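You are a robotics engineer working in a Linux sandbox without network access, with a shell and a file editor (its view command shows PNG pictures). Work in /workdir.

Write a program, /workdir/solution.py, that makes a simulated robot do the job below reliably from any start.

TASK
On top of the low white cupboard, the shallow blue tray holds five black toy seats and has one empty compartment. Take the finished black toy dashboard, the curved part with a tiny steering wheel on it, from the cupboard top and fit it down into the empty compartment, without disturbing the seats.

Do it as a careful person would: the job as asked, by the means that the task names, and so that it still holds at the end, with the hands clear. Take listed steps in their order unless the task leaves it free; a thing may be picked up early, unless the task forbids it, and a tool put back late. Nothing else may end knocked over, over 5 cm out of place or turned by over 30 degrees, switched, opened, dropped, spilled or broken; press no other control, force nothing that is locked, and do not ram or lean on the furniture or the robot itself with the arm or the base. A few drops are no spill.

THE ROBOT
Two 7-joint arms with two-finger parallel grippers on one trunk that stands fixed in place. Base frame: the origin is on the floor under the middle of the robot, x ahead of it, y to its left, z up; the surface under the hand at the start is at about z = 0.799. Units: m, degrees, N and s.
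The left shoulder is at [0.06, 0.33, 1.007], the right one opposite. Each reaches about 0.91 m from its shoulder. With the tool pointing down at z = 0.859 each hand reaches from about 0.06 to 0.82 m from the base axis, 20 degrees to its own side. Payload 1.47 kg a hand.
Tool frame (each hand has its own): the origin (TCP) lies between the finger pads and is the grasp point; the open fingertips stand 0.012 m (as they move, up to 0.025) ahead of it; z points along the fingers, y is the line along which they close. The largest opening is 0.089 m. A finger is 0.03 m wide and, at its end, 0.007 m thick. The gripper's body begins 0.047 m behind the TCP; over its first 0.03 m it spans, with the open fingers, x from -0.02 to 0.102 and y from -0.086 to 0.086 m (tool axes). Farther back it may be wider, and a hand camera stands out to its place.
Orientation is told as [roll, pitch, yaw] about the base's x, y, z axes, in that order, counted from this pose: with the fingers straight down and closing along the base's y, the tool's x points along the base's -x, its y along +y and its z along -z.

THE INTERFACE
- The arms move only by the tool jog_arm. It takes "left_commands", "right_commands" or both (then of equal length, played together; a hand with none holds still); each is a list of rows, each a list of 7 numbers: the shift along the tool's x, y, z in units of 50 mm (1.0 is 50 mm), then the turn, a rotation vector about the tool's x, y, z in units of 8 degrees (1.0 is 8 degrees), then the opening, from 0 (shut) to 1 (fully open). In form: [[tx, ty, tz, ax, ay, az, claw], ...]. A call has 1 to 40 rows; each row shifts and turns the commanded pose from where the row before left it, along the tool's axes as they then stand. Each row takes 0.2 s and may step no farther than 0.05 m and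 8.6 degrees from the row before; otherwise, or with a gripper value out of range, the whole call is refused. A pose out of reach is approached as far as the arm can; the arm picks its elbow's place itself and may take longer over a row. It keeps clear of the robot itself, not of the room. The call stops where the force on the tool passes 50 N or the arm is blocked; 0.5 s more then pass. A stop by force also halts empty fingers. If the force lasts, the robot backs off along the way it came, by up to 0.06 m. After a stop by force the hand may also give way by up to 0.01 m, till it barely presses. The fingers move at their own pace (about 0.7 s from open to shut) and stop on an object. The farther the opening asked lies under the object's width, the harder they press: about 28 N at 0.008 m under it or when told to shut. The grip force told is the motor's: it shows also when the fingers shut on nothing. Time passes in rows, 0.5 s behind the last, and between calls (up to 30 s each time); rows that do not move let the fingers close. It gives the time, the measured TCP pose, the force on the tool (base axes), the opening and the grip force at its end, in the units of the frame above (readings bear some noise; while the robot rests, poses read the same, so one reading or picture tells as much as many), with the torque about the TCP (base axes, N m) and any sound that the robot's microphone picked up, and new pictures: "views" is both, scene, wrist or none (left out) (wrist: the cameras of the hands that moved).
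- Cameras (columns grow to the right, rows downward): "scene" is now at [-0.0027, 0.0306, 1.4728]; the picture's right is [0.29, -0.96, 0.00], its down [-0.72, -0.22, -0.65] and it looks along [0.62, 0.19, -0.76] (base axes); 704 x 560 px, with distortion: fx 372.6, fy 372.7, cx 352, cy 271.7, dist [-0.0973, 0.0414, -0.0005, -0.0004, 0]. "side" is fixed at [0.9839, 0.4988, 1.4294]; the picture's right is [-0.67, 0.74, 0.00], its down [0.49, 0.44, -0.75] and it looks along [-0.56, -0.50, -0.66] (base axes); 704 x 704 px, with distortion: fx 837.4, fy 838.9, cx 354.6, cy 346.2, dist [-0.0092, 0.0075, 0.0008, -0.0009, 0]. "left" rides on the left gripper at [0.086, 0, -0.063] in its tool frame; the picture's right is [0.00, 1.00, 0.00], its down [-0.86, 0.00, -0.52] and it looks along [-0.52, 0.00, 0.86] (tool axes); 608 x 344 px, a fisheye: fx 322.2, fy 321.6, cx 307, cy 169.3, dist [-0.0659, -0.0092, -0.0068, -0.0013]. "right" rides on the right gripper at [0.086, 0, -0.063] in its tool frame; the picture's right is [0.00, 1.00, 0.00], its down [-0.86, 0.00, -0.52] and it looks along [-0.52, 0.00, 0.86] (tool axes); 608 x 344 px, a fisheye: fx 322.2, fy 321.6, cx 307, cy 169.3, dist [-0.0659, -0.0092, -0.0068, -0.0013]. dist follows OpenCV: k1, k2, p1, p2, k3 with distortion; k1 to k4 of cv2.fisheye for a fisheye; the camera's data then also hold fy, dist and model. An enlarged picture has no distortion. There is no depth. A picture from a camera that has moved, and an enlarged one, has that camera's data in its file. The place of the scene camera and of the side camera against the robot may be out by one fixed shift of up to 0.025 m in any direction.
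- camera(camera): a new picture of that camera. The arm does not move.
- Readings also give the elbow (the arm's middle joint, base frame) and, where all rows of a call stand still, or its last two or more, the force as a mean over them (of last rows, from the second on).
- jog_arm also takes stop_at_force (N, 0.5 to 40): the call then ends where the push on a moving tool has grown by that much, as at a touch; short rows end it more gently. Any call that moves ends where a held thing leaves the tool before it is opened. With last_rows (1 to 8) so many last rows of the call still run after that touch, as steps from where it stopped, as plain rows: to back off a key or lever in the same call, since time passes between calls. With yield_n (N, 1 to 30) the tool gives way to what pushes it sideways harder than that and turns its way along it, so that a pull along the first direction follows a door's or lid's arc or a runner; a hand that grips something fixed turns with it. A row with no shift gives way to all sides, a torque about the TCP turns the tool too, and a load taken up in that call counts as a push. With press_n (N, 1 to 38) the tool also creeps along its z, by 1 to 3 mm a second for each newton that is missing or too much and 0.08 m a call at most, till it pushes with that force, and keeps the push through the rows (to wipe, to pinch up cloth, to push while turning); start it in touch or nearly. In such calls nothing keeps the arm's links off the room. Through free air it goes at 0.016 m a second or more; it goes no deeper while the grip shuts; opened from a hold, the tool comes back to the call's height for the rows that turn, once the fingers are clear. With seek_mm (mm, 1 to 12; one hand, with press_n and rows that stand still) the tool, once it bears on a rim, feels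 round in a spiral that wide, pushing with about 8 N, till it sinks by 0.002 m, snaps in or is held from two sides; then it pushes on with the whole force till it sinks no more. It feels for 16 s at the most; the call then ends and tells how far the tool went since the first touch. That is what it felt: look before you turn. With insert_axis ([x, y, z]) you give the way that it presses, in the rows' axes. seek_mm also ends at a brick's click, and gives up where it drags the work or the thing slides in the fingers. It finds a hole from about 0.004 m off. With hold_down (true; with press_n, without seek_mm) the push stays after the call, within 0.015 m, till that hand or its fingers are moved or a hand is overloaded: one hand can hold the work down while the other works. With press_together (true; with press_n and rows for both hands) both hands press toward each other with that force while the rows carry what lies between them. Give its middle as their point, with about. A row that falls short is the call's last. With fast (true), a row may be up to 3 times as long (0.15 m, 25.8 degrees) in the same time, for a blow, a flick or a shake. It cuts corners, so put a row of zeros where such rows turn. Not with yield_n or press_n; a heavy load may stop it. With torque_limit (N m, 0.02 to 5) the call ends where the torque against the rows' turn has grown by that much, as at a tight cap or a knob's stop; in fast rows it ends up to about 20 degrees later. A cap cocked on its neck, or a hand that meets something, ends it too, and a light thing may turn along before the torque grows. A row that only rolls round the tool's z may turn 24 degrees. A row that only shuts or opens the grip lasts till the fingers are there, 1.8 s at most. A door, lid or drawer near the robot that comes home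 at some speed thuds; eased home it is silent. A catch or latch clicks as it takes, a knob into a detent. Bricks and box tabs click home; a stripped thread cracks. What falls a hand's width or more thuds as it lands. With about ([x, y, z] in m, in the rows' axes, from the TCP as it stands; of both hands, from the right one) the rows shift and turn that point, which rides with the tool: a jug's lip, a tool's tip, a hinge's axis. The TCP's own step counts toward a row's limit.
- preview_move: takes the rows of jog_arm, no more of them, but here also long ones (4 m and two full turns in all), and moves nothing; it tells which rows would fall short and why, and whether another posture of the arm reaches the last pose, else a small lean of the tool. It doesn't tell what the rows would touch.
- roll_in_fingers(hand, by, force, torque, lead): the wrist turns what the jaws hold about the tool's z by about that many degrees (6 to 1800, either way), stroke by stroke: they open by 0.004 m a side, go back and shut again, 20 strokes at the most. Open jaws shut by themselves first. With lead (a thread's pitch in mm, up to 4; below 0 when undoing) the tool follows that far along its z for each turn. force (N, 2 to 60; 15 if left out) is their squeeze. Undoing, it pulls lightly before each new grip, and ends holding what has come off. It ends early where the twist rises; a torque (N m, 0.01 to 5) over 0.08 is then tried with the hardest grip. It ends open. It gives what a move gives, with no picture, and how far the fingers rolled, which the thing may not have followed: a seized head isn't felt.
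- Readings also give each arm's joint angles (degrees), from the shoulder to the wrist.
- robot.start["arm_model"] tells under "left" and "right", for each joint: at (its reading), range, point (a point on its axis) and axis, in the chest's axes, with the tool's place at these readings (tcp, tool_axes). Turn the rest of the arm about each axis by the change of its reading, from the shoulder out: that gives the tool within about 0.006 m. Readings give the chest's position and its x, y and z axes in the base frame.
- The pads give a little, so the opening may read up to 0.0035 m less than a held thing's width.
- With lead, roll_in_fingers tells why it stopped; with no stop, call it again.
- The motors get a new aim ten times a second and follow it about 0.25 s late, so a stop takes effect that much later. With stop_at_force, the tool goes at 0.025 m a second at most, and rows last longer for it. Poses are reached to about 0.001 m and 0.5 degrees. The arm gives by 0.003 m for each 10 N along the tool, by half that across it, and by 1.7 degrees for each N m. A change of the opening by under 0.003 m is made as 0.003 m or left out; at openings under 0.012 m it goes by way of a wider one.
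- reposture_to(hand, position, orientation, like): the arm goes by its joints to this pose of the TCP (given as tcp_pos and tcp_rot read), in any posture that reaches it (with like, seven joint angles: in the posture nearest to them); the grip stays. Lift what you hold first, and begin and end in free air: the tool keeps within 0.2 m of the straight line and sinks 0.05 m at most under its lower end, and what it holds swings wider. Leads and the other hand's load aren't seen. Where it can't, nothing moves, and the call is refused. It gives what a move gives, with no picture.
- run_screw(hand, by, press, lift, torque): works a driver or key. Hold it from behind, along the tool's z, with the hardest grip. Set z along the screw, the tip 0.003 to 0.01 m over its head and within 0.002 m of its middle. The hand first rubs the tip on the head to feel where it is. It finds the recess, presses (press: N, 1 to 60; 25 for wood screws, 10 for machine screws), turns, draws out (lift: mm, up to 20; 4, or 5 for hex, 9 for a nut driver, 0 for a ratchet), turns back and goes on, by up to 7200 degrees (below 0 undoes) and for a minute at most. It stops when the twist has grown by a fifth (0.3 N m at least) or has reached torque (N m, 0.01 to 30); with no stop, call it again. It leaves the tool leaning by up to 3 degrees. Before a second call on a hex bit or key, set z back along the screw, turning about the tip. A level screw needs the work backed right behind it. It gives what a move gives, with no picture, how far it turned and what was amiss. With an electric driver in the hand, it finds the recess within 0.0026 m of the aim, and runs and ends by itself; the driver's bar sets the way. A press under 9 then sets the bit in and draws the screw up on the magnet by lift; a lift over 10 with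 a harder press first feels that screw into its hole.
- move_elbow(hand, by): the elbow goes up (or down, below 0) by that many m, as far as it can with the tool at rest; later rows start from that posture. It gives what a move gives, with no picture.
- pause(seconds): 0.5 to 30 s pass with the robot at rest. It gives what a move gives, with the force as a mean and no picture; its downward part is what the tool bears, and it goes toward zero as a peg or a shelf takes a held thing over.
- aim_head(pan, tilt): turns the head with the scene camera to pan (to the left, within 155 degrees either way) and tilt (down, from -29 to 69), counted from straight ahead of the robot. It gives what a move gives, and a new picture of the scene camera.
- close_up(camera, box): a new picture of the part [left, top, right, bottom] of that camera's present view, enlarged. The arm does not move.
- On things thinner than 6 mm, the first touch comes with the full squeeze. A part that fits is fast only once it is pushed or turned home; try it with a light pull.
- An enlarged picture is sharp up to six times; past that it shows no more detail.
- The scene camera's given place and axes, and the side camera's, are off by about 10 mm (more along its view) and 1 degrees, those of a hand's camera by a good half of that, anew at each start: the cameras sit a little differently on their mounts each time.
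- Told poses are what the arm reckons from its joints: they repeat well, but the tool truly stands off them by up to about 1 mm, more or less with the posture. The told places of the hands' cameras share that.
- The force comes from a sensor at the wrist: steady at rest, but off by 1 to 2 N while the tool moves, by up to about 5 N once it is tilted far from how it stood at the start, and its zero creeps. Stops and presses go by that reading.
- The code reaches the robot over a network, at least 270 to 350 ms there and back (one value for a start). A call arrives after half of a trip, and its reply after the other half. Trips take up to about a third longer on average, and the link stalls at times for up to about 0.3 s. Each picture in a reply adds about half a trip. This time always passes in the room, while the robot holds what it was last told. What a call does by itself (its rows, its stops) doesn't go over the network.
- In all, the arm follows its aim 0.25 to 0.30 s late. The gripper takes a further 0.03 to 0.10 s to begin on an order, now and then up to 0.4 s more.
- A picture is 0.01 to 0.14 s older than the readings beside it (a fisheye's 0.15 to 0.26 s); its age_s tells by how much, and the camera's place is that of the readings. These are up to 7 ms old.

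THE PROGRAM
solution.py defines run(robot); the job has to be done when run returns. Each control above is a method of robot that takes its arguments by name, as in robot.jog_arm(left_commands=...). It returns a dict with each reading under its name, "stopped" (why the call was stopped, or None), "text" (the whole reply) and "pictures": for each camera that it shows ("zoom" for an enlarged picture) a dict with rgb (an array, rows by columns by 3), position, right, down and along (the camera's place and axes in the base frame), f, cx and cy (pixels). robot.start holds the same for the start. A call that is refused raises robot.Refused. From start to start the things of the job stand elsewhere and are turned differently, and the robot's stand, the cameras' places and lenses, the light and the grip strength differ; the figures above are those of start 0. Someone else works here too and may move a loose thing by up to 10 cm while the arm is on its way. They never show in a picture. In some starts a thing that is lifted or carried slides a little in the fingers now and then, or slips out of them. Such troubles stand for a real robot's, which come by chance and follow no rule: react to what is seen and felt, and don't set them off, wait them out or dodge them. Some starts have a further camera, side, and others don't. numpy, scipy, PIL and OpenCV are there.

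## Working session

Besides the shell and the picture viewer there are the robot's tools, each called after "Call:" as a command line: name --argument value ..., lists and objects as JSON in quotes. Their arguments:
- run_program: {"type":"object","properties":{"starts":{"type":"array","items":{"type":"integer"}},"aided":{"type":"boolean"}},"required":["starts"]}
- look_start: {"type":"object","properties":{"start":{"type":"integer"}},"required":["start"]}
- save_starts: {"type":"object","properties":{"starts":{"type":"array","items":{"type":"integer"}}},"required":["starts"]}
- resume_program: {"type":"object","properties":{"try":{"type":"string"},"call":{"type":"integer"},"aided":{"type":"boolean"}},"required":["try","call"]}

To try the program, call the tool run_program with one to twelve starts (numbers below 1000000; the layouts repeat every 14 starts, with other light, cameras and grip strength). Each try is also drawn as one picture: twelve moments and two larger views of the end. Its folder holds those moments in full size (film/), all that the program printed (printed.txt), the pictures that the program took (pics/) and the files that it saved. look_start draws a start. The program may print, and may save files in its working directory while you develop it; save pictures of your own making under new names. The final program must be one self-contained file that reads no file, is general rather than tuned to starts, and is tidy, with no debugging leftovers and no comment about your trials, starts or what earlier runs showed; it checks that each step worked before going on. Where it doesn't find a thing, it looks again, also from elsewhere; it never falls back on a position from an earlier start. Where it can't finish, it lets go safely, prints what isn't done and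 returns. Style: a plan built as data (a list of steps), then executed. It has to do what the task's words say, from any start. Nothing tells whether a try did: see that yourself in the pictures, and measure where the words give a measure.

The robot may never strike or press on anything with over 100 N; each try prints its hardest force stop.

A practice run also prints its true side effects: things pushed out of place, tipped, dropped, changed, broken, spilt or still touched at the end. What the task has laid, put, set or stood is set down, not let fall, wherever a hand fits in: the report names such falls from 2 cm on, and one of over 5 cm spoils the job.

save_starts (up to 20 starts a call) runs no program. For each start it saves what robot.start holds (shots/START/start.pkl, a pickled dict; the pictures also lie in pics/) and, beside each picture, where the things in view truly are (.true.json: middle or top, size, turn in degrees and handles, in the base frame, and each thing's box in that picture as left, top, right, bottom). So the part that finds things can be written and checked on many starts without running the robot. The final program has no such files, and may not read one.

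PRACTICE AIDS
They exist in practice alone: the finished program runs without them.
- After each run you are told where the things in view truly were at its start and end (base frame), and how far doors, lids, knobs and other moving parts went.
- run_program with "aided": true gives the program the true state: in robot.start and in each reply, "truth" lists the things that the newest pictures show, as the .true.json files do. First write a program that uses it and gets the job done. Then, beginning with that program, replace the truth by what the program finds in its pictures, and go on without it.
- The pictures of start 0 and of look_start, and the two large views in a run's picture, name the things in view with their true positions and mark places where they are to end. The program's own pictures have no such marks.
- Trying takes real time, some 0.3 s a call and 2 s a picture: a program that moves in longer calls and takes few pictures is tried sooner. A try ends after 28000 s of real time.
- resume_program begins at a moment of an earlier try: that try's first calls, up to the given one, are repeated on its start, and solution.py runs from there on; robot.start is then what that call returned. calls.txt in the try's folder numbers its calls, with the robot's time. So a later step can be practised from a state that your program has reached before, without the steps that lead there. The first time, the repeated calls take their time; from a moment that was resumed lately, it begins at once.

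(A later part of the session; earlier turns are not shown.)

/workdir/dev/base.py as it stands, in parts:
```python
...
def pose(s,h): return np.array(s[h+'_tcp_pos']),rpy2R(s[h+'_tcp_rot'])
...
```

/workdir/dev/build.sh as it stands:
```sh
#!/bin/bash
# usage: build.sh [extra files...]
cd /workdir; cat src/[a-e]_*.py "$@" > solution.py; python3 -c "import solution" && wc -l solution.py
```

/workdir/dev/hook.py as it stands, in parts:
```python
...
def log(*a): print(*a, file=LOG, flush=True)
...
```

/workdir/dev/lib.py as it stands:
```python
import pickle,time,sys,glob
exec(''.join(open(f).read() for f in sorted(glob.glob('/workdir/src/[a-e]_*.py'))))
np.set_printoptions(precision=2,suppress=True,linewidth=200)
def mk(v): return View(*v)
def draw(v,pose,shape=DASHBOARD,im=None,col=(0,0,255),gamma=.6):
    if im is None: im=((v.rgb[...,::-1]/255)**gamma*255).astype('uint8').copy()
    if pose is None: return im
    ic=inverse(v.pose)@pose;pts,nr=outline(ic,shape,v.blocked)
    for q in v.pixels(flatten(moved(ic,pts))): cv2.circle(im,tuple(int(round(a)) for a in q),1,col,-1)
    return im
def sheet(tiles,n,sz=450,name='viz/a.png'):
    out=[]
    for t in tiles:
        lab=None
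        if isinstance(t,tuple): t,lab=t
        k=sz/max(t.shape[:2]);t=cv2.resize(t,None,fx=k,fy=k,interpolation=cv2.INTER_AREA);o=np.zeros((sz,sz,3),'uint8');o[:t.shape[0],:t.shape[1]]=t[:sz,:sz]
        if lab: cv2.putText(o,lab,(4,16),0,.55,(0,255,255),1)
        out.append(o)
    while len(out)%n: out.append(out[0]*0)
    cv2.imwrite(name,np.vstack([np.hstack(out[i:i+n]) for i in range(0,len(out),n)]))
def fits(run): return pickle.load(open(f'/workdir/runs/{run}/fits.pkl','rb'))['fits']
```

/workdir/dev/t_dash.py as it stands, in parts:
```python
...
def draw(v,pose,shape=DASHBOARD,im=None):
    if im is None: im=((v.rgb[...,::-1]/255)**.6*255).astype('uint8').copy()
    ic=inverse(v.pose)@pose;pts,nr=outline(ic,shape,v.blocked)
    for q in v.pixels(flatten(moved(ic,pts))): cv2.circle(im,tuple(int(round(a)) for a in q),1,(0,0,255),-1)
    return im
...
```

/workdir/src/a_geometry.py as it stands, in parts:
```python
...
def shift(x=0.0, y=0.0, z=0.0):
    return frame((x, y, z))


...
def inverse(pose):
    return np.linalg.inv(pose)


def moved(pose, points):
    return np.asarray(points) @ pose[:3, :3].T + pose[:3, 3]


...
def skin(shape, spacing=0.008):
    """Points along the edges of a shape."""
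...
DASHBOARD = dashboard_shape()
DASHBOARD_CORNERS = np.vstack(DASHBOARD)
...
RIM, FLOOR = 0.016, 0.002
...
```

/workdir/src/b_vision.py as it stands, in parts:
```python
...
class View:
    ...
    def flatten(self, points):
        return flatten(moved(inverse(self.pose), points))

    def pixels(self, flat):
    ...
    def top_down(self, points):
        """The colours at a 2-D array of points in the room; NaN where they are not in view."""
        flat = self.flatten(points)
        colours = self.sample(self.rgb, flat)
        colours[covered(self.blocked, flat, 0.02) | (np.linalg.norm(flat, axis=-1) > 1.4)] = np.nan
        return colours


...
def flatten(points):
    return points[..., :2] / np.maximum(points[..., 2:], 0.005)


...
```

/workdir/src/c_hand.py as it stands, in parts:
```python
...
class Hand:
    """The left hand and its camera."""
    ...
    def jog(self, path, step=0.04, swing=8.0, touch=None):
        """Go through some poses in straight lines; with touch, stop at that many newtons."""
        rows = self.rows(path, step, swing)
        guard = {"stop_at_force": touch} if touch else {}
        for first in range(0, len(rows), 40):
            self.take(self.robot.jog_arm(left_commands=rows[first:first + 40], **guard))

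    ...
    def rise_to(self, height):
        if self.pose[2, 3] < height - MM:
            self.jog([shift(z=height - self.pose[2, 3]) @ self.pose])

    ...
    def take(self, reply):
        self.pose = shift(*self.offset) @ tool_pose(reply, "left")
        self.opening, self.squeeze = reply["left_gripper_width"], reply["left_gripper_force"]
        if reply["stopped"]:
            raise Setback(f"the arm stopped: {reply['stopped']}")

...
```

Call:
run_program --starts '[20,41,44,45,57,59]' --aided true

```text
start 20: the program ran to its end; ended at 92 s after 49 calls; force stops 0; side effects: none; picture: runs/015_start20/film.png
truly, at the start (base frame, m): finished toy dashboard middle [0.606, 0.187, 0.804], turned 129.0 degrees; front right cell of the blue packing tray top [0.757, -0.002, 0.802], turned -90.0 degrees; parts bin middle [0.69, -0.2, 0.862], turned -93.0 degrees; toy rear seat middle [0.758, 0.064, 0.809], turned -90.0 degrees; toy rear seat middle [0.799, 0.002, 0.809], turned -90.0 degrees; blue packing tray middle [0.778, 0.06, 0.808], turned -90.0 degrees
truly, at the end (base frame, m): finished toy dashboard middle [0.757, -0.003, 0.806], turned 91.0 degrees; front right cell of the blue packing tray top [0.757, -0.002, 0.802], turned -90.0 degrees; toy rear seat middle [0.758, 0.064, 0.809], turned -90.0 degrees; toy rear seat middle [0.758, 0.126, 0.809], turned -90.0 degrees; blue packing tray middle [0.778, 0.06, 0.808], turned -90.0 degrees; toy rear seat middle [0.799, 0.064, 0.809], turned -90.0 degrees; toy rear seat middle [0.799, 0.126, 0.809], turned -90.0 degrees; toy rear seat middle [0.799, 0.002, 0.809], turned -90.0 degrees; yellow weighing dish middle [0.668, 0.32, 0.81], turned -86.0 degrees; parts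 bin middle [0.69, -0.2, 0.862], turned -93.0 degrees; tape dispenser middle [0.79, 0.32, 0.836], turned -80.0 degrees
truly, parts that move: left supply cupboard door turns from 0 (shut) to 108 (open) degrees: 0 at the start, 0 to 0 on the way, 0 at the end
Done: the dashboard lies in the compartment.

start 41: the program ran to its end; ended at 92 s after 49 calls; force stops 0; side effects: none; picture: runs/015_start41/film.png
truly, at the start (base frame, m): finished toy dashboard middle [0.569, -0.008, 0.804], turned -40.0 degrees; front right cell of the blue packing tray top [0.739, -0.052, 0.802], turned -90.0 degrees; yellow weighing dish middle [0.65, 0.27, 0.81], turned -86.0 degrees; toy rear seat middle [0.74, 0.076, 0.809], turned -90.0 degrees; toy rear seat middle [0.74, 0.014, 0.809], turned -90.0 degrees; toy rear seat middle [0.781, 0.076, 0.809], turned -90.0 degrees; blue packing tray middle [0.76, 0.01, 0.808], turned -90.0 degrees; toy rear seat middle [0.781, 0.014, 0.809], turned -90.0 degrees; toy rear seat middle [0.781, -0.048, 0.809], turned -90.0 degrees
truly, at the end (base frame, m): finished toy dashboard middle [0.741, -0.055, 0.806], turned -106.0 degrees; front right cell of the blue packing tray top [0.739, -0.052, 0.802], turned -90.0 degrees; toy rear seat middle [0.74, 0.014, 0.809], turned -90.0 degrees; toy rear seat middle [0.74, 0.076, 0.809], turned -90.0 degrees; blue packing tray middle [0.76, 0.01, 0.808], turned -90.0 degrees; toy rear seat middle [0.781, 0.014, 0.809], turned -90.0 degrees; toy rear seat middle [0.781, 0.076, 0.809], turned -90.0 degrees; toy rear seat middle [0.781, -0.048, 0.809], turned -90.0 degrees; yellow weighing dish middle [0.65, 0.27, 0.81], turned -86.0 degrees; parts bin middle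 [0.74, -0.2, 0.862], turned -93.0 degrees
truly, parts that move: right supply cupboard door turns from 0 (shut) to 108 (open) degrees: 0 at the start, 0 to 0 on the way, 0 at the end
Done: the dashboard lies in the compartment.

start 44: the program ran to its end; ended at 315 s after 168 calls; force stops 0; side effects: none; picture: runs/015_start44/film.png
truly, at the start (base frame, m): finished toy dashboard middle [0.533, 0.043, 0.804], turned -55.0 degrees; front right cell of the blue packing tray top [0.689, -0.037, 0.802], turned -90.0 degrees; parts bin middle [0.69, -0.2, 0.862], turned -93.0 degrees; yellow weighing dish middle [0.6, 0.285, 0.81], turned -86.0 degrees; toy rear seat middle [0.69, 0.029, 0.809], turned -90.0 degrees; toy rear seat middle [0.731, -0.033, 0.809], turned -90.0 degrees; blue packing tray middle [0.71, 0.025, 0.808], turned -90.0 degrees
truly, at the end (base frame, m): finished toy dashboard middle [0.539, 0.038, 0.804], turned -54.0 degrees; front right cell of the blue packing tray top [0.689, -0.037, 0.802], turned -90.0 degrees; toy rear seat middle [0.69, 0.029, 0.809], turned -90.0 degrees; toy rear seat middle [0.69, 0.091, 0.809], turned -90.0 degrees; blue packing tray middle [0.71, 0.025, 0.808], turned -90.0 degrees; toy rear seat middle [0.731, 0.029, 0.809], turned -90.0 degrees; toy rear seat middle [0.731, 0.091, 0.809], turned -90.0 degrees; toy rear seat middle [0.731, -0.033, 0.809], turned -90.0 degrees; yellow weighing dish middle [0.6, 0.285, 0.81], turned -86.0 degrees; parts bin middle [0.69, -0.2, 0.862], turned -93.0 degrees; tape dispenser middle [0.79, 0.32, 0.836], turned -80.0 degrees
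truly, parts that move: right supply cupboard door turns from 0 (shut) to 108 (open) degrees: 0 at the start, 0 to 0 on the way, 0 at the end; left supply cupboard door turns from 0 (shut) to 108 (open) degrees: 0 at the start, 0 to 0 on the way, 0 at the end
Could not take it: the dashboard is not held by its ends
Could not take it: the dashboard is not held by its ends
Could not take it: the dashboard is not held by its ends
Could not take it: the dashboard is not held by its ends
Could not take it: the dashboard is not held by its ends
Could not take it: the dashboard is not held by its ends
Could not take it: the dashboard is not held by its ends
Could not take it: the dashboard is not held by its ends
Could not take it: the dashboard is not held by its ends
Not done: take it, carry it to the tray, measure the tray, fit it into the compartment, see it seated, withdraw the hand

start 45: the program ran to its end; ended at 91 s after 49 calls; force stops 0; side effects: none; picture: runs/015_start45/film.png
truly, at the start (base frame, m): finished toy dashboard middle [0.574, 0.229, 0.804], turned 111.0 degrees; front right cell of the blue packing tray top [0.739, -0.01, 0.802], turned -90.0 degrees; yellow weighing dish middle [0.65, 0.312, 0.81], turned -86.0 degrees; lot card middle [0.56, 0.61, 0.761], turned -94.0 degrees; toy rear seat middle [0.74, 0.118, 0.809], turned -90.0 degrees; tape dispenser middle [0.84, 0.27, 0.836], turned -80.0 degrees; toy rear seat middle [0.781, 0.118, 0.809], turned -90.0 degrees; toy rear seat middle [0.74, 0.056, 0.809], turned -90.0 degrees; blue packing tray middle [0.76, 0.052, 0.808], turned -90.0 degrees; toy rear seat middle [0.781, 0.056, 0.809], turned -90.0 degrees
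truly, at the end (base frame, m): finished toy dashboard middle [0.739, -0.01, 0.806], turned 90.0 degrees; front right cell of the blue packing tray top [0.739, -0.01, 0.802], turned -90.0 degrees; toy rear seat middle [0.74, 0.056, 0.809], turned -90.0 degrees; toy rear seat middle [0.74, 0.118, 0.809], turned -90.0 degrees; blue packing tray middle [0.76, 0.052, 0.808], turned -90.0 degrees; toy rear seat middle [0.781, 0.056, 0.809], turned -90.0 degrees; toy rear seat middle [0.781, 0.118, 0.809], turned -90.0 degrees; toy rear seat middle [0.781, -0.006, 0.809], turned -90.0 degrees; yellow weighing dish middle [0.65, 0.312, 0.81], turned -86.0 degrees; tape dispenser middle [0.84, 0.27, 0.836], turned -80.0 degrees; parts bin middle [0.74, -0.25, 0.862], turned -93.0 degrees
truly, parts that move: left supply cupboard door turns from 0 (shut) to 108 (open) degrees: 0 at the start, 0 to 0 on the way, 0 at the end
Done: the dashboard lies in the compartment.

start 57: the program ran to its end; ended at 121 s after 64 calls; force stops 0; side effects: none; picture: runs/015_start57/film.png
truly, at the start (base frame, m): finished toy dashboard middle [0.59, -0.034, 0.804], turned 4.0 degrees; front right cell of the blue packing tray top [0.739, -0.067, 0.802], turned -90.0 degrees; parts bin middle [0.74, -0.2, 0.862], turned -93.0 degrees; yellow weighing dish middle [0.65, 0.255, 0.81], turned -86.0 degrees
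truly, at the end (base frame, m): finished toy dashboard middle [0.738, -0.066, 0.806], turned 73.0 degrees; front right cell of the blue packing tray top [0.739, -0.067, 0.802], turned -90.0 degrees; toy rear seat middle [0.74, 0.061, 0.809], turned -90.0 degrees; toy rear seat middle [0.74, -0.001, 0.809], turned -90.0 degrees; blue packing tray middle [0.76, -0.005, 0.808], turned -90.0 degrees; toy rear seat middle [0.781, 0.061, 0.809], turned -90.0 degrees; toy rear seat middle [0.781, -0.001, 0.809], turned -90.0 degrees; toy rear seat middle [0.781, -0.063, 0.809], turned -90.0 degrees; yellow weighing dish middle [0.65, 0.255, 0.81], turned -86.0 degrees; parts bin middle [0.74, -0.2, 0.862], turned -93.0 degrees
truly, parts that move: right supply cupboard door turns from 0 (shut) to 108 (open) degrees: 0 at the start, 0 to 0 on the way, 0 at the end
Done: the dashboard lies in the compartment.

start 59: the program ran to its end; ended at 298 s after 168 calls; force stops 0; side effects: none; picture: runs/015_start59/film.png
truly, at the start (base frame, m): finished toy dashboard middle [0.574, 0.229, 0.804], turned 111.0 degrees; front right cell of the blue packing tray top [0.739, -0.01, 0.802], turned -90.0 degrees; yellow weighing dish middle [0.65, 0.312, 0.81], turned -86.0 degrees; parts bin middle [0.74, -0.25, 0.862], turned -93.0 degrees; toy rear seat middle [0.74, 0.056, 0.809], turned -90.0 degrees; toy rear seat middle [0.781, -0.006, 0.809], turned -90.0 degrees; blue packing tray middle [0.76, 0.052, 0.808], turned -90.0 degrees; toy rear seat middle [0.781, 0.056, 0.809], turned -90.0 degrees; toy rear seat middle [0.74, 0.118, 0.809], turned -90.0 degrees
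truly, at the end (base frame, m): finished toy dashboard middle [0.574, 0.228, 0.804], turned 112.0 degrees; front right cell of the blue packing tray top [0.739, -0.01, 0.802], turned -90.0 degrees; yellow weighing dish middle [0.65, 0.312, 0.81], turned -86.0 degrees; toy rear seat middle [0.74, 0.118, 0.809], turned -90.0 degrees; toy rear seat middle [0.781, 0.118, 0.809], turned -90.0 degrees; toy rear seat middle [0.74, 0.056, 0.809], turned -90.0 degrees; blue packing tray middle [0.76, 0.052, 0.808], turned -90.0 degrees; tape dispenser middle [0.84, 0.27, 0.836], turned -80.0 degrees; toy rear seat middle [0.781, 0.056, 0.809], turned -90.0 degrees; toy rear seat middle [0.781, -0.006, 0.809], turned -90.0 degrees; lot card middle [0.56, 0.61, 0.761], turned -94.0 degrees
truly, parts that move: left supply cupboard door turns from 0 (shut) to 108 (open) degrees: 0 at the start, 0 to 0 on the way, 0 at the end
Could not take it: the dashboard is not held by its ends
Could not take it: the dashboard is not held by its ends
Could not take it: the dashboard is not held by its ends
Could not take it: the dashboard is not held by its ends
Could not take it: the dashboard is not held by its ends
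Could not take it: the dashboard is not held by its ends
Could not take it: the dashboard is not held by its ends
Could not take it: the dashboard is not held by its ends
Could not take it: the dashboard is not held by its ends
Not done: take it, carry it to the tray, measure the tray, fit it into the compartment, see it seated, withdraw the hand
```

```bash
cd /workdir && for s in 20 41 44 45 57 59; do echo == $s; awk '/^take_it/{c++} c==1' runs/015_start$s/log.txt | grep -v preview | sed -E 's/ q=\[[^]]*\] e=\[[^]]*\]//' | awk 'NR>=8' | grep "w=5\|faint\|SETB\|left the" | head -14 | cut -c1-170; done
```

```text
== 20
  jog t=58.5 n=3 [604.4 186.7 826.8] w=55.1 g=16.9 F=[0.9, 1.3, 1.5] 
  jog t=60.2 n=4 [605.5 186.6 853.1] w=55.1 g=16.8 F=[0.7, 1.1, 1.4] 
  jog t=64.2 n=13 [694.7  -1.7 853.7] w=55.1 g=15.8 F=[2.2, 1.0, 2.0] 
  jog t=68.9 n=4 [756.3  -1.2 847.7] w=55.1 g=16.1 F=[2.3, 1.1, 1.9] 
  jog t=70.8 n=3 [756.6  -1.  844.5] w=55.1 g=16.2 F=[2.5, 1.0, 2.0] 
  fit faint s=0.59 [762.5  -4.6 818.4] [-0.6 -1.9 89.6] d=[-0.3 -0.3  0.6] [-0.4 -1.9 -0.2] ([0.758, -0.003, 0.824], 89.0, 65)
  fit faint s=0.54 [761.1  -4.9 801.4] [-0.1 -1.6 91.6] d=[-0.5  0.8 -0.4] [-0.1 -1.6  1.5] ([0.757, -0.003, 0.806], 91.0, 66)
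  fit faint s=0.36 [769.9   2.3 804.9] [ 8.4  0.  90.1] d=[ 6.6 -6.8  4.2] [-21.6   0.   -0. ] ([0.757, -0.003, 0.806], 91.0, 66)
  fit faint s=0.53 [760.8  -5.  800.9] [ 3.5 -0.9 91.1] d=[ -1.4 -11.3   2.2] [-26.5  -0.2   1.3] ([0.757, -0.003, 0.806], 91.0, 66)
  fit faint s=0.46 [761.8  -5.  803.8] [-6.9 -3.9 90.7] d=[ -1.4 -11.6  -2.5] [ 8.1 -4.  -0.4] ([0.757, -0.003, 0.806], 91.0, 66)
  fit faint s=0.41 [735.1  -9.7 793.7] [63.6  3.5 87.5] d=[-6.9 -8.3 -9.5] [18.6  0.7 -4.3] ([0.757, -0.003, 0.806], 91.0, 66)
  fit faint s=0.27 [728.6  -7.1 805.1] [35.2  1.  88.9] d=[-4.3  6.6  3.7] [50.2  1.3 -0.8] ([0.757, -0.003, 0.806], 91.0, 66)
== 41
  jog t=58.9 n=3 [563.1 -16.  826.4] w=55.6 g=18.2 F=[0.0, -0.4, 0.2] 
  jog t=60.5 n=4 [563.3 -16.  852.7] w=55.6 g=17.8 F=[-0.2, -0.2, 0.4] 
  jog t=64.6 n=13 [666.5 -20.9 852. ] w=55.6 g=17.9 F=[-0.6, 0.0, 0.6] 
  jog t=69.7 n=4 [730.7 -49.7 847.8] w=55.6 g=17.6 F=[-0.6, -0.1, 0.7] 
  jog t=71.7 n=3 [730.5 -49.  843.8] w=55.6 g=18.1 F=[-0.7, -0.2, 0.4] 
  fit faint s=0.56 [736.3 -51.1 818. ] [   1.9    0.3 -105.8] d=[-0.   0.2 -0.1] [2.1 0.5 0.3] ([0.739, -0.054, 0.821], -106.0, 66)
  fit faint s=0.51 [738.3 -52.8 802.2] [   2.     1.  -104.7] d=[ 0.8  2.5 -1.2] [2.  1.  1.3] ([0.741, -0.055, 0.806], -106.0, 66)
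  fit faint s=0.37 [732.2 -48.3 811.8] [ 51.9  -1.2 -90.8] d=[-1.9 -1.3  7. ] [22.8  6.5 13.8] ([0.741, -0.055, 0.806], -106.0, 66)
  fit faint s=0.36 [730.1 -49.8 810.2] [ 38.6  -2.2 -92.5] d=[1.8 6.8 0.5] [ 9.4  4.8 12.9] ([0.741, -0.055, 0.806], -106.0, 66)
  fit faint s=0.48 [737.9 -53.2 801.6] [   3.3   -4.5 -106.1] d=[ 2.8 14.5  0.4] [18.3 -4.3 -1.3] ([0.741, -0.055, 0.806], -106.0, 66)
  fit faint s=0.35 [729.9 -47.5 813.1] [   3.    -4.1 -106.8] d=[ 1.3 16.9 -9.5] [-42.1  -3.5   2.4] ([0.741, -0.055, 0.806], -106.0, 66)
  fit faint s=0.34 [722.4 -47.6 791.9] [-27.9  -9.3 -92.3] d=[ 3.5 14.5 -9.6] [-13.  -12.5  10.8] ([0.741, -0.055, 0.806], -106.0, 66)
== 44
  jog t=61.9 n=3 [526.3  38.1 828.9] w=55.3 g=4.4 F=[0.2, 0.1, -0.3] 
  SETBACK the dashboard is not held by its ends
== 45
  jog t=58.4 n=3 [572.5 229.5 828.1] w=55.2 g=18.7 F=[-0.5, -0.2, -0.3] 
  jog t=60.1 n=4 [572.5 229.5 854.2] w=55.2 g=18.1 F=[-0.5, -0.2, -0.4] 
  jog t=64.5 n=15 [678.9 -10.  853.6] w=55.2 g=17.6 F=[-0.2, -0.1, -0.2] 
  jog t=69.2 n=4 [737.9 -10.1 848.3] w=55.2 g=18.0 F=[-0.6, 0.0, -0.1] 
  jog t=71.2 n=3 [738.2 -10.  844. ] w=55.2 g=18.4 F=[-0.5, 0.0, -0.1] 
  fit faint s=0.59 [744.2 -12.  815.5] [ 0.6 -0.6 90.1] d=[ 0.3 -0.1 -0.3] [ 0.4 -1.1  0.1] ([0.739, -0.011, 0.82], 90.0, 66)
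  fit faint s=0.54 [743.2 -11.1 801.7] [ 1.  -0.8 90.4] d=[ 1.   0.8 -0.9] [ 1.  -0.8  0.4] ([0.739, -0.01, 0.806], 90.0, 66)
  fit faint s=0.55 [743.3 -11.3 801.4] [ 1.8 -0.4 90.3] d=[ 0.8 -1.4 -4. ] [-28.2  -0.2   0.4] ([0.739, -0.01, 0.806], 90.0, 66)
  fit faint s=0.55 [743.3 -11.3 801.7] [ 1.1 -0.5 90.5] d=[  0.8 -11.7   2.3] [-28.9  -0.2   0.6] ([0.739, -0.01, 0.806], 90.0, 66)
  fit faint s=0.54 [743.5 -11.1 801.5] [ 0.5 -1.4 90.9] d=[  1.1 -10.4  -5.4] [15.5 -1.6  0.5] ([0.739, -0.01, 0.806], 90.0, 66)
  fit faint s=0.44 [717.8 -16.7 797.5] [69.6  1.3 89.3] d=[-4.4 -6.5 -6.9] [24.6  0.4 -1.4] ([0.739, -0.01, 0.806], 90.0, 66)
  fit faint s=0.41 [729.2 -13.5 804.5] [-54.3  -1.1  91.9] d=[ -1.3 -10.8  -2.4] [-39.3  -1.6   1.6] ([0.739, -0.01, 0.806], 90.0, 66)
== 57
  jog t=58.3 n=3 [591.  -30.2 826. ] w=55.5 g=17.6 F=[0.8, -0.6, 0.7] 
  jog t=60.0 n=4 [590.6 -30.3 851.7] w=55.5 g=17.8 F=[1.0, -1.3, 0.3] 
  jog t=64.2 n=13 [673.1 -22.5 851.9] w=55.5 g=17.9 F=[-0.6, -1.4, 2.3] 
  jog t=69.5 n=4 [737.4 -62.6 845.8] w=55.5 g=18.0 F=[-0.5, -1.5, 2.4] 
  jog t=71.6 n=3 [736.6 -63.4 841.9] w=55.5 g=18.1 F=[-0.7, -1.5, 2.3] 
  fit faint s=0.57 [742.1 -70.2 814.9] [-0.9  1.  72.1] d=[-0.2 -0.1 -0.5] [-0.8  0.9  0.1] ([0.74, -0.066, 0.821], 72.0, 67)
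  fit faint s=0.52 [735.8 -68.3 803.8] [31.1 -0.9 73.7] d=[-1.   6.5  2.2] [31.1 -0.9  1.7] ([0.737, -0.065, 0.811], 74.0, 96)
  fit faint s=0.56 [735.6 -68.5 804.4] [31.6  0.2 74. ] d=[-1.3  5.7 -3.5] [1.6 1.1 1.6] ([0.737, -0.065, 0.811], 74.0, 96)
  fit faint s=0.55 [735.2 -68.2 804.5] [35.2 -1.2 73.4] d=[-3.9 -3.9  2.3] [ 5.2 -0.3  1.8] ([0.737, -0.065, 0.811], 74.0, 96)
  fit faint s=0.52 [735.9 -68.8 804.2] [30.2  1.2 73.8] d=[-4.3 -5.4 -0.2] [45.2  0.6  2.1] ([0.737, -0.065, 0.811], 74.0, 96)
  fit faint s=0.54 [735.3 -68.2 804.8] [34.1 -0.9 73.2] d=[ -7.2 -13.8  12. ] [-10.8   0.3   1.5] ([0.737, -0.065, 0.811], 74.0, 96)
  fit faint s=0.22 [729.5 -65.4 813.1] [-20.1  -1.6  90.6] d=[ -6.3 -14.    6.6] [-5.8 -6.3 17.7] ([0.737, -0.065, 0.811], 74.0, 96)
  fit faint s=0.54 [739.7 -69.6 803.2] [ 1.2  0.1 72.6] d=[-1.   2.4  1.6] [1.2 0.1 0.7] ([0.738, -0.066, 0.806], 73.0, 66)
  fit faint s=0.37 [747.5 -72.2 806.8] [45.2 -0.4 90. ] d=[-1.1 -3.8  4.8] [16.4  8.5 15.9] ([0.738, -0.066, 0.806], 73.0, 66)
== 59
  jog t=63.1 n=3 [572.8 228.8 828.3] w=55.2 g=4.4 F=[-0.4, 0.0, -0.3] 
  SETBACK the dashboard is not held by its ends
```

```bash
cd /workdir && cat > dev/t_last.py <<'E'
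exec(open('dev/pics.py').read())
F=fits(sys.argv[1]); T=[]
f=[f for f in F if f['step']=='fit_it_in' and not f['tray']][0]; v=mk(f['views'][0])
def rim(v,f,im):
    c=f['traypose']@f['cell']; P=moved(c,[(x,y,RIM-FLOOR) for x,y in((-.03,-.0195),(.03,-.0195),(.03,.0195),(-.03,.0195))])
    cv2.polylines(im,[v.pixels(v.flatten(P)).round().astype(np.int32)],True,(0,255,0),1); return im
T.append(rim(v,f,draw(v,f['pose'],gamma=.45)))
e=inverse(f['traypose']@f['cell'])@f['pose']; c=moved(e,DASHBOARD_CORNERS); print(c.min(0)*1e3,c.max(0)*1e3)
g=max([f for f in F if f['step']=='see_it_seated'][:6],key=lambda f:f['support'])
for v in g['views']: v=mk(v); T.append(rim(v,g,draw(v,g['pose'],gamma=.45)))
sheet(T,3,560)
E
python3 dev/t_last.py 015_start57; awk '/^fit_it_in/{c++} c==1' runs/015_start57/log.txt | head -8 | cut -c1-200
```

```text
[-28.37 -17.49  12.95] [27.11 18.08 29.42]
fit_it_in
  jog t=69.5 n=4 [737.4 -62.6 845.8] q=[ 26  52  10  88  17 -15 -23] e=[ 294  208 1145] w=55.5 g=18.0 F=[-0.5, -1.5, 2.4] 
  fit tray s=0.92 [759.8  -6.3 799.5] [-0. -0. 90.] d=[ 0.1 -0.2  0.3] [-0. -0. -0.] 
  jog t=71.6 n=3 [736.6 -63.4 841.9] q=[ 26  53  10  88  17 -16 -23] e=[ 295  207 1143] w=55.5 g=18.1 F=[-0.7, -1.5, 2.3] 
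  fit faint s=0.57 [742.1 -70.2 814.9] [-0.9  1.  72.1] d=[-0.2 -0.1 -0.5] [-0.8  0.9  0.1] ([0.74, -0.066, 0.821], 72.0, 67)
  jog t=74.2 n=3 [736.7 -63.3 842. ] q=[ 26  53  10  88  17 -15 -23] e=[ 294  208 1144] w=60.7 g=0.1 F=[-0.6, -1.5, 2.4] 
  jog t=75.9 n=4 [736.5 -63.5 881.9] q=[ 28  47   6  90  19 -11 -22] e=[ 279  207 1167] w=61.2 g=0.1 F=[-0.5, -1.8, 2.4] 
see_it_seated
```

View /workdir/viz/a.png

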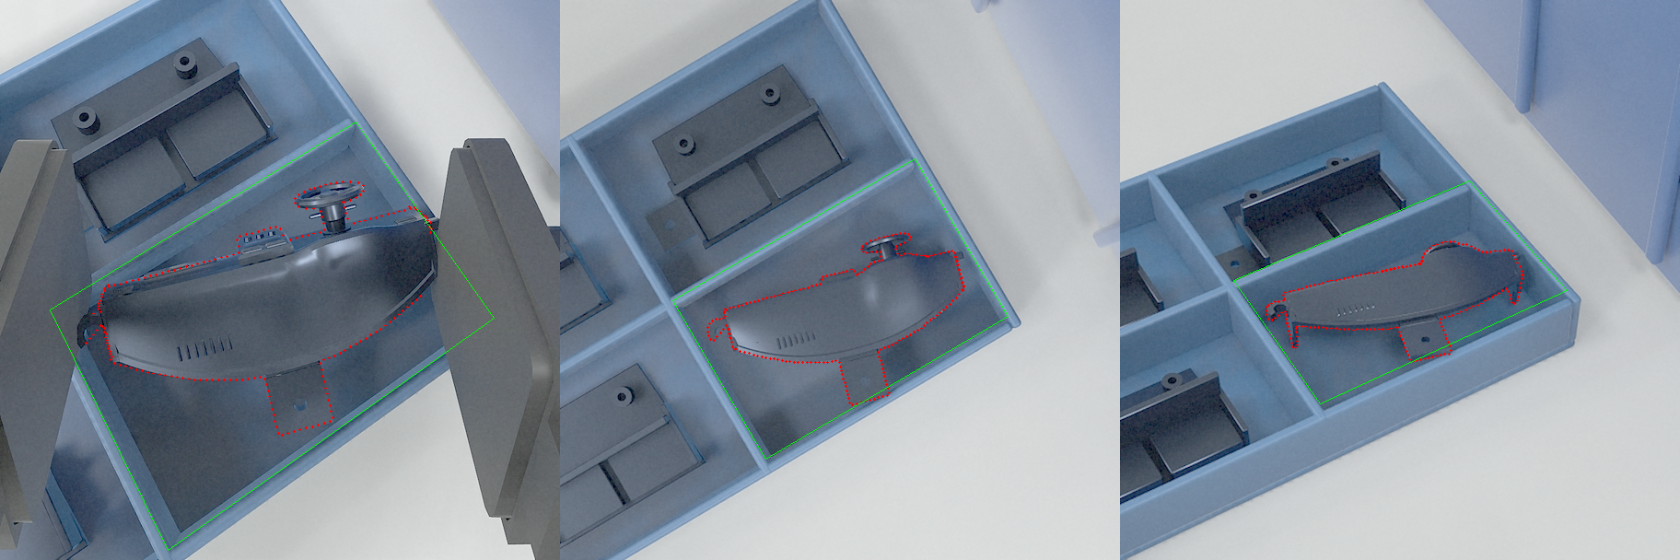

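```bash
cd /workdir && mkdir -p dev/cases && cat > dev/x_slip.py <<'E'

def run(robot):
    import os
    for i in range(1000):
        try: os.close(os.open(f'/workdir/dev/cases/slip_{i}', os.O_CREAT | os.O_EXCL)); break
        except FileExistsError: pass
    op=[0.045,0.052,0.0505][i%3]
    print(sorted(robot.start), op)
    h=Hand.__new__(Hand); h.robot=robot; h.offset=np.zeros(3); h.asked_opening=op; h.take(robot.start)
    p=h.pose
    try: h.jog([shift(-.058,.037)@p, shift(-.145,.034)@p@np.eye(4)],step=.02,swing=6); h.jog([shift(-.145,.134)@p],step=.02)
    except Setback as e: print(e)
    print(h.pose[:3,3],h.opening,h.squeeze)
    h.rise_to(1.0)
E
dev/build.sh dev/x_slip.py
```

```text
1007 solution.py
```

Call:
resume_program --try "014_start57" --call 47 --aided true

```text
start 57: the program ran to its end; ended at 90 s after 2 calls; force stops 0; side effects: finished dashboard on the floor; picture: runs/016_start57/film.png
truly, at the start (base frame, m): finished toy dashboard middle [0.59, -0.034, 0.804], turned 4.0 degrees; front right cell of the blue packing tray top [0.739, -0.067, 0.802], turned -90.0 degrees; parts bin middle [0.74, -0.2, 0.862], turned -93.0 degrees; yellow weighing dish middle [0.65, 0.255, 0.81], turned -86.0 degrees
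truly, at the end (base frame, m): finished toy dashboard middle [0.332, 0.224, 0.006], turned 86.0 degrees; front right cell of the blue packing tray top [0.739, -0.067, 0.802], turned -90.0 degrees; toy rear seat middle [0.74, -0.001, 0.809], turned -90.0 degrees; toy rear seat middle [0.74, 0.061, 0.809], turned -90.0 degrees; blue packing tray middle [0.76, -0.005, 0.808], turned -90.0 degrees; toy rear seat middle [0.781, -0.001, 0.809], turned -90.0 degrees; toy rear seat middle [0.781, -0.063, 0.809], turned -90.0 degrees; parts bin middle [0.74, -0.2, 0.862], turned -93.0 degrees; toy rear seat middle [0.781, 0.061, 0.809], turned -90.0 degrees; yellow weighing dish middle [0.65, 0.255, 0.81], turned -86.0 degrees
truly, parts that move: right supply cupboard door turns from 0 (shut) to 108 (open) degrees: 0 at the start, 0 to 0 on the way, 0 at the end
['arm_model', 'chest axes', 'chest position', 'clock', 'head pan, tilt', "left joints allow a turn about the tool's z of", 'left_elbow', 'left_force', 'left_gripper_force', 'left_gripper_width', 'left_joint angles', 'left_moment', 'left_tcp_pos', 'left_tcp_rot', 'pictures', 'right_elbow', 'right_force', 'right_gripper_force', 'right_gripper_width', 'right_joint angles', 'right_moment', 'right_tcp_pos', 'right_tcp_rot', 'stopped', 'text', 'truth'] 0.045
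the arm stopped: stopped in row 10 (left hand): the held thing left the tool; the commanded pose is now the measured one
[ 0.592  -0.0296  0.8529] 0.0447 0.0
```

Call:
resume_program --try "014_start57" --call 47 --aided true

```text
start 57: the program ran to its end; ended at 92 s after 3 calls; force stops 0; side effects: finished dashboard is still touched; picture: runs/017_start57/film.png
truly, at the start (base frame, m): finished toy dashboard middle [0.59, -0.034, 0.804], turned 4.0 degrees; front right cell of the blue packing tray top [0.739, -0.067, 0.802], turned -90.0 degrees; parts bin middle [0.74, -0.2, 0.862], turned -93.0 degrees; yellow weighing dish middle [0.65, 0.255, 0.81], turned -86.0 degrees
truly, at the end (base frame, m): finished toy dashboard middle [0.593, 0.066, 0.978], turned 71.0 degrees; front right cell of the blue packing tray top [0.739, -0.067, 0.802], turned -90.0 degrees; toy rear seat middle [0.74, 0.061, 0.809], turned -90.0 degrees; toy rear seat middle [0.74, -0.001, 0.809], turned -90.0 degrees; blue packing tray middle [0.76, -0.005, 0.808], turned -90.0 degrees; toy rear seat middle [0.781, 0.061, 0.809], turned -90.0 degrees; yellow weighing dish middle [0.65, 0.255, 0.81], turned -86.0 degrees; toy rear seat middle [0.781, -0.001, 0.809], turned -90.0 degrees; toy rear seat middle [0.781, -0.063, 0.809], turned -90.0 degrees; parts bin middle [0.74, -0.2, 0.862], turned -93.0 degrees; tape dispenser middle [0.84, 0.32, 0.836], turned -80.0 degrees
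truly, parts that move: right supply cupboard door turns from 0 (shut) to 108 (open) degrees: 0 at the start, 0 to 0 on the way, 0 at the end; left supply cupboard door turns from 0 (shut) to 108 (open) degrees: 0 at the start, 0 to 0 on the way, 0 at the end
['arm_model', 'chest axes', 'chest position', 'clock', 'head pan, tilt', "left joints allow a turn about the tool's z of", 'left_elbow', 'left_force', 'left_gripper_force', 'left_gripper_width', 'left_joint angles', 'left_moment', 'left_tcp_pos', 'left_tcp_rot', 'pictures', 'right_elbow', 'right_force', 'right_gripper_force', 'right_gripper_width', 'right_joint angles', 'right_moment', 'right_tcp_pos', 'right_tcp_rot', 'stopped', 'text', 'truth'] 0.052
[0.5897 0.0692 0.852 ] 0.0555 17.5
```

Call:
resume_program --try "014_start57" --call 47 --aided true

```text
start 57: the program ran to its end; ended at 92 s after 3 calls; force stops 0; side effects: finished dashboard is still touched; picture: runs/018_start57/film.png
truly, at the start (base frame, m): finished toy dashboard middle [0.59, -0.034, 0.804], turned 4.0 degrees; front right cell of the blue packing tray top [0.739, -0.067, 0.802], turned -90.0 degrees; parts bin middle [0.74, -0.2, 0.862], turned -93.0 degrees; yellow weighing dish middle [0.65, 0.255, 0.81], turned -86.0 degrees
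truly, at the end (base frame, m): finished toy dashboard middle [0.593, 0.067, 0.978], turned 71.0 degrees; front right cell of the blue packing tray top [0.739, -0.067, 0.802], turned -90.0 degrees; toy rear seat middle [0.74, 0.061, 0.809], turned -90.0 degrees; toy rear seat middle [0.74, -0.001, 0.809], turned -90.0 degrees; blue packing tray middle [0.76, -0.005, 0.808], turned -90.0 degrees; toy rear seat middle [0.781, 0.061, 0.809], turned -90.0 degrees; yellow weighing dish middle [0.65, 0.255, 0.81], turned -86.0 degrees; toy rear seat middle [0.781, -0.001, 0.809], turned -90.0 degrees; toy rear seat middle [0.781, -0.063, 0.809], turned -90.0 degrees; parts bin middle [0.74, -0.2, 0.862], turned -93.0 degrees; tape dispenser middle [0.84, 0.32, 0.836], turned -80.0 degrees
truly, parts that move: right supply cupboard door turns from 0 (shut) to 108 (open) degrees: 0 at the start, 0 to 0 on the way, 0 at the end; left supply cupboard door turns from 0 (shut) to 108 (open) degrees: 0 at the start, 0 to 0 on the way, 0 at the end
['arm_model', 'chest axes', 'chest position', 'clock', 'head pan, tilt', "left joints allow a turn about the tool's z of", 'left_elbow', 'left_force', 'left_gripper_force', 'left_gripper_width', 'left_joint angles', 'left_moment', 'left_tcp_pos', 'left_tcp_rot', 'pictures', 'right_elbow', 'right_force', 'right_gripper_force', 'right_gripper_width', 'right_joint angles', 'right_moment', 'right_tcp_pos', 'right_tcp_rot', 'stopped', 'text', 'truth'] 0.0505
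[0.5897 0.0692 0.852 ] 0.0555 17.5
```

```bash
cd /workdir && cat > dev/t_col.py <<'E'
exec(open('dev/pics.py').read())
def tint(vs,pts):
    c=np.nanmean([v.top_down(pts[None])[0] for v in vs],axis=(0,1)); return c
core=(skin(DASHBOARD[:1],0.004)-DASHBOARD[0].mean(0))*.7+DASHBOARD[0].mean(0)
for run in sorted(glob.glob('runs/01[345]_*')):
    F=[f for f in fits(run[5:]) if f['step']=='see_it_seated' and not f['tray']]
    for k in range(0,min(len(F),12),6):
        f=max(F[k:k+6],key=lambda f:f['support']); vs=[mk(v) for v in f['views']]
        cell=f['traypose']@f['cell']
        rim=moved(cell,np.array([(x,y,RIM-FLOOR) for x in np.linspace(-.03,.03,20) for y in(-.0205,.0205)]+[(x,y,RIM-FLOOR) for y in np.linspace(-.02,.02,10) for x in(-.031,.031)]))
        a,b=tint(vs,moved(f['pose'],core)),tint(vs,rim)
        err=np.linalg.norm(moved(f['pose'],[.002,.003,.005])[:2]-f['truth'][0][:2])*1e3
        print(run[5:],'s=%.2f err=%3.0f'%(f['support'],err),'T' if err<9 else '-',a.round(),b.round(),'%.2f %.2f'%((a[2]-a[0])/(b[2]-b[0]),np.log(a[2]/a[0])/np.log(b[2]/b[0])))
E
python3 dev/t_col.py 2>/dev/null | sort -k5,5 -t' ' | awk '{print}' | sed 's/\.\]/]/g; s/\. / /g' | sort -t' ' -k1,1 | awk '{k=($0~/ T /)?"T":"-"; print k,$0}' | sort -s -k1,1 | cut -c3-
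```

```text
013_start43 s=0.30 err= 46 - [ 97 112 132] [ 42  67 105] 0.55 0.33
014_start48 s=0.43 err=235 - [41 60 89] [ 57  84 123] 0.73 1.01
014_start48 s=0.43 err=251 - [31 46 71] [ 49  75 112] 0.64 1.00
014_start49 s=0.43 err=237 - [38 57 84] [36 59 91] 0.84 0.86
014_start49 s=0.44 err=237 - [34 51 76] [32 51 77] 0.94 0.92
014_start50 s=0.30 err= 66 - [ 91 109 125] [ 47  71 101] 0.63 0.41
014_start50 s=0.33 err= 69 - [43 66 94] [ 49  75 108] 0.86 0.98
014_start51 s=0.43 err=259 - [32 49 71] [34 53 77] 0.89 0.95
014_start51 s=0.44 err=259 - [33 50 72] [35 56 83] 0.80 0.88
014_start52 s=0.30 err=284 - [ 59  81 111] [ 61  87 121] 0.87 0.92
014_start52 s=0.33 err=289 - [ 63  87 119] [ 70  96 131] 0.93 1.02
014_start53 s=0.32 err=244 - [41 59 82] [ 58  81 110] 0.79 1.08
014_start53 s=0.41 err=245 - [46 62 82] [ 64  90 121] 0.62 0.88
014_start54 s=0.43 err= 93 - [49 65 87] [ 82  95 112] 1.29 1.88
014_start54 s=0.43 err= 95 - [44 60 81] [69 78 91] 1.63 2.13
014_start55 s=0.32 err=153 - [50 69 97] [ 58  84 122] 0.73 0.89
014_start55 s=0.35 err=159 - [37 59 91] [ 56  80 115] 0.93 1.26
014_start56 s=0.40 err=248 - [39 56 78] [39 58 81] 0.93 0.95
014_start56 s=0.42 err=246 - [43 62 86] [39 57 80] 1.04 0.96
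014_start57 s=0.35 err=173 - [29 47 73] [43 64 94] 0.85 1.16
014_start58 s=0.32 err=153 - [ 62  83 117] [ 62  94 143] 0.68 0.77
014_start58 s=0.36 err=159 - [ 45  67 102] [ 63  98 150] 0.65 0.93
014_start59 s=0.39 err=247 - [30 57 96] [ 31  60 103] 0.91 0.96
014_start59 s=0.42 err=248 - [ 33  60 100] [ 38  70 118] 0.83 0.98
013_start36 s=0.65 err=  1 T [21 31 46] [ 37  63 101] 0.39 0.80
013_start36 s=0.66 err=  1 T [19 29 43] [33 59 94] 0.40 0.79
013_start37 s=0.45 err=  4 T [34 33 40] [38 47 65] 0.21 0.29
013_start37 s=0.54 err=  4 T [31 31 37] [39 46 64] 0.21 0.31
013_start38 s=0.75 err=  2 T [44 53 65] [ 48  71 100] 0.39 0.51
013_start38 s=0.75 err=  3 T [40 48 59] [ 51  77 109] 0.33 0.51
013_start39 s=0.55 err=  3 T [27 36 51] [ 69  98 141] 0.33 0.89
013_start39 s=0.59 err=  1 T [30 38 54] [ 44  68 104] 0.41 0.70
013_start40 s=0.58 err=  1 T [19 27 38] [37 61 93] 0.34 0.76
013_start40 s=0.61 err=  2 T [23 31 44] [31 42 57] 0.80 1.06
013_start41 s=0.71 err=  2 T [43 52 73] [36 56 90] 0.57 0.59
013_start41 s=0.72 err=  2 T [46 56 78] [41 59 90] 0.65 0.67
013_start42 s=0.38 err=  9 T [17 24 38] [31 49 77] 0.46 0.90
013_start44 s=0.67 err=  3 T [26 30 40] [50 63 85] 0.39 0.79
013_start44 s=0.67 err=  3 T [49 52 63] [ 62  82 113] 0.28 0.42
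013_start45 s=0.49 err=  2 T [25 33 49] [ 46  71 109] 0.38 0.79
013_start45 s=0.57 err=  1 T [23 31 45] [43 64 95] 0.43 0.87
013_start46 s=0.54 err=  2 T [36 44 58] [36 57 86] 0.43 0.53
013_start46 s=0.58 err=  2 T [22 28 37] [38 59 88] 0.29 0.61
013_start47 s=0.75 err=  1 T [34 42 56] [35 52 77] 0.51 0.61
013_start47 s=0.76 err=  1 T [42 50 67] [32 51 79] 0.52 0.51
015_start20 s=0.54 err=  1 T [42 55 77] [ 43  72 115] 0.49 0.62
015_start41 s=0.51 err=  1 T [18 25 40] [ 40  64 104] 0.35 0.85
015_start45 s=0.55 err=  2 T [46 56 77] [ 47  69 101] 0.56 0.67
015_start57 s=0.54 err=  1 T [41 51 68] [ 40  68 106] 0.41 0.52
015_start57 s=0.56 err=  2 T [25 32 44] [33 52 80] 0.42 0.65
```

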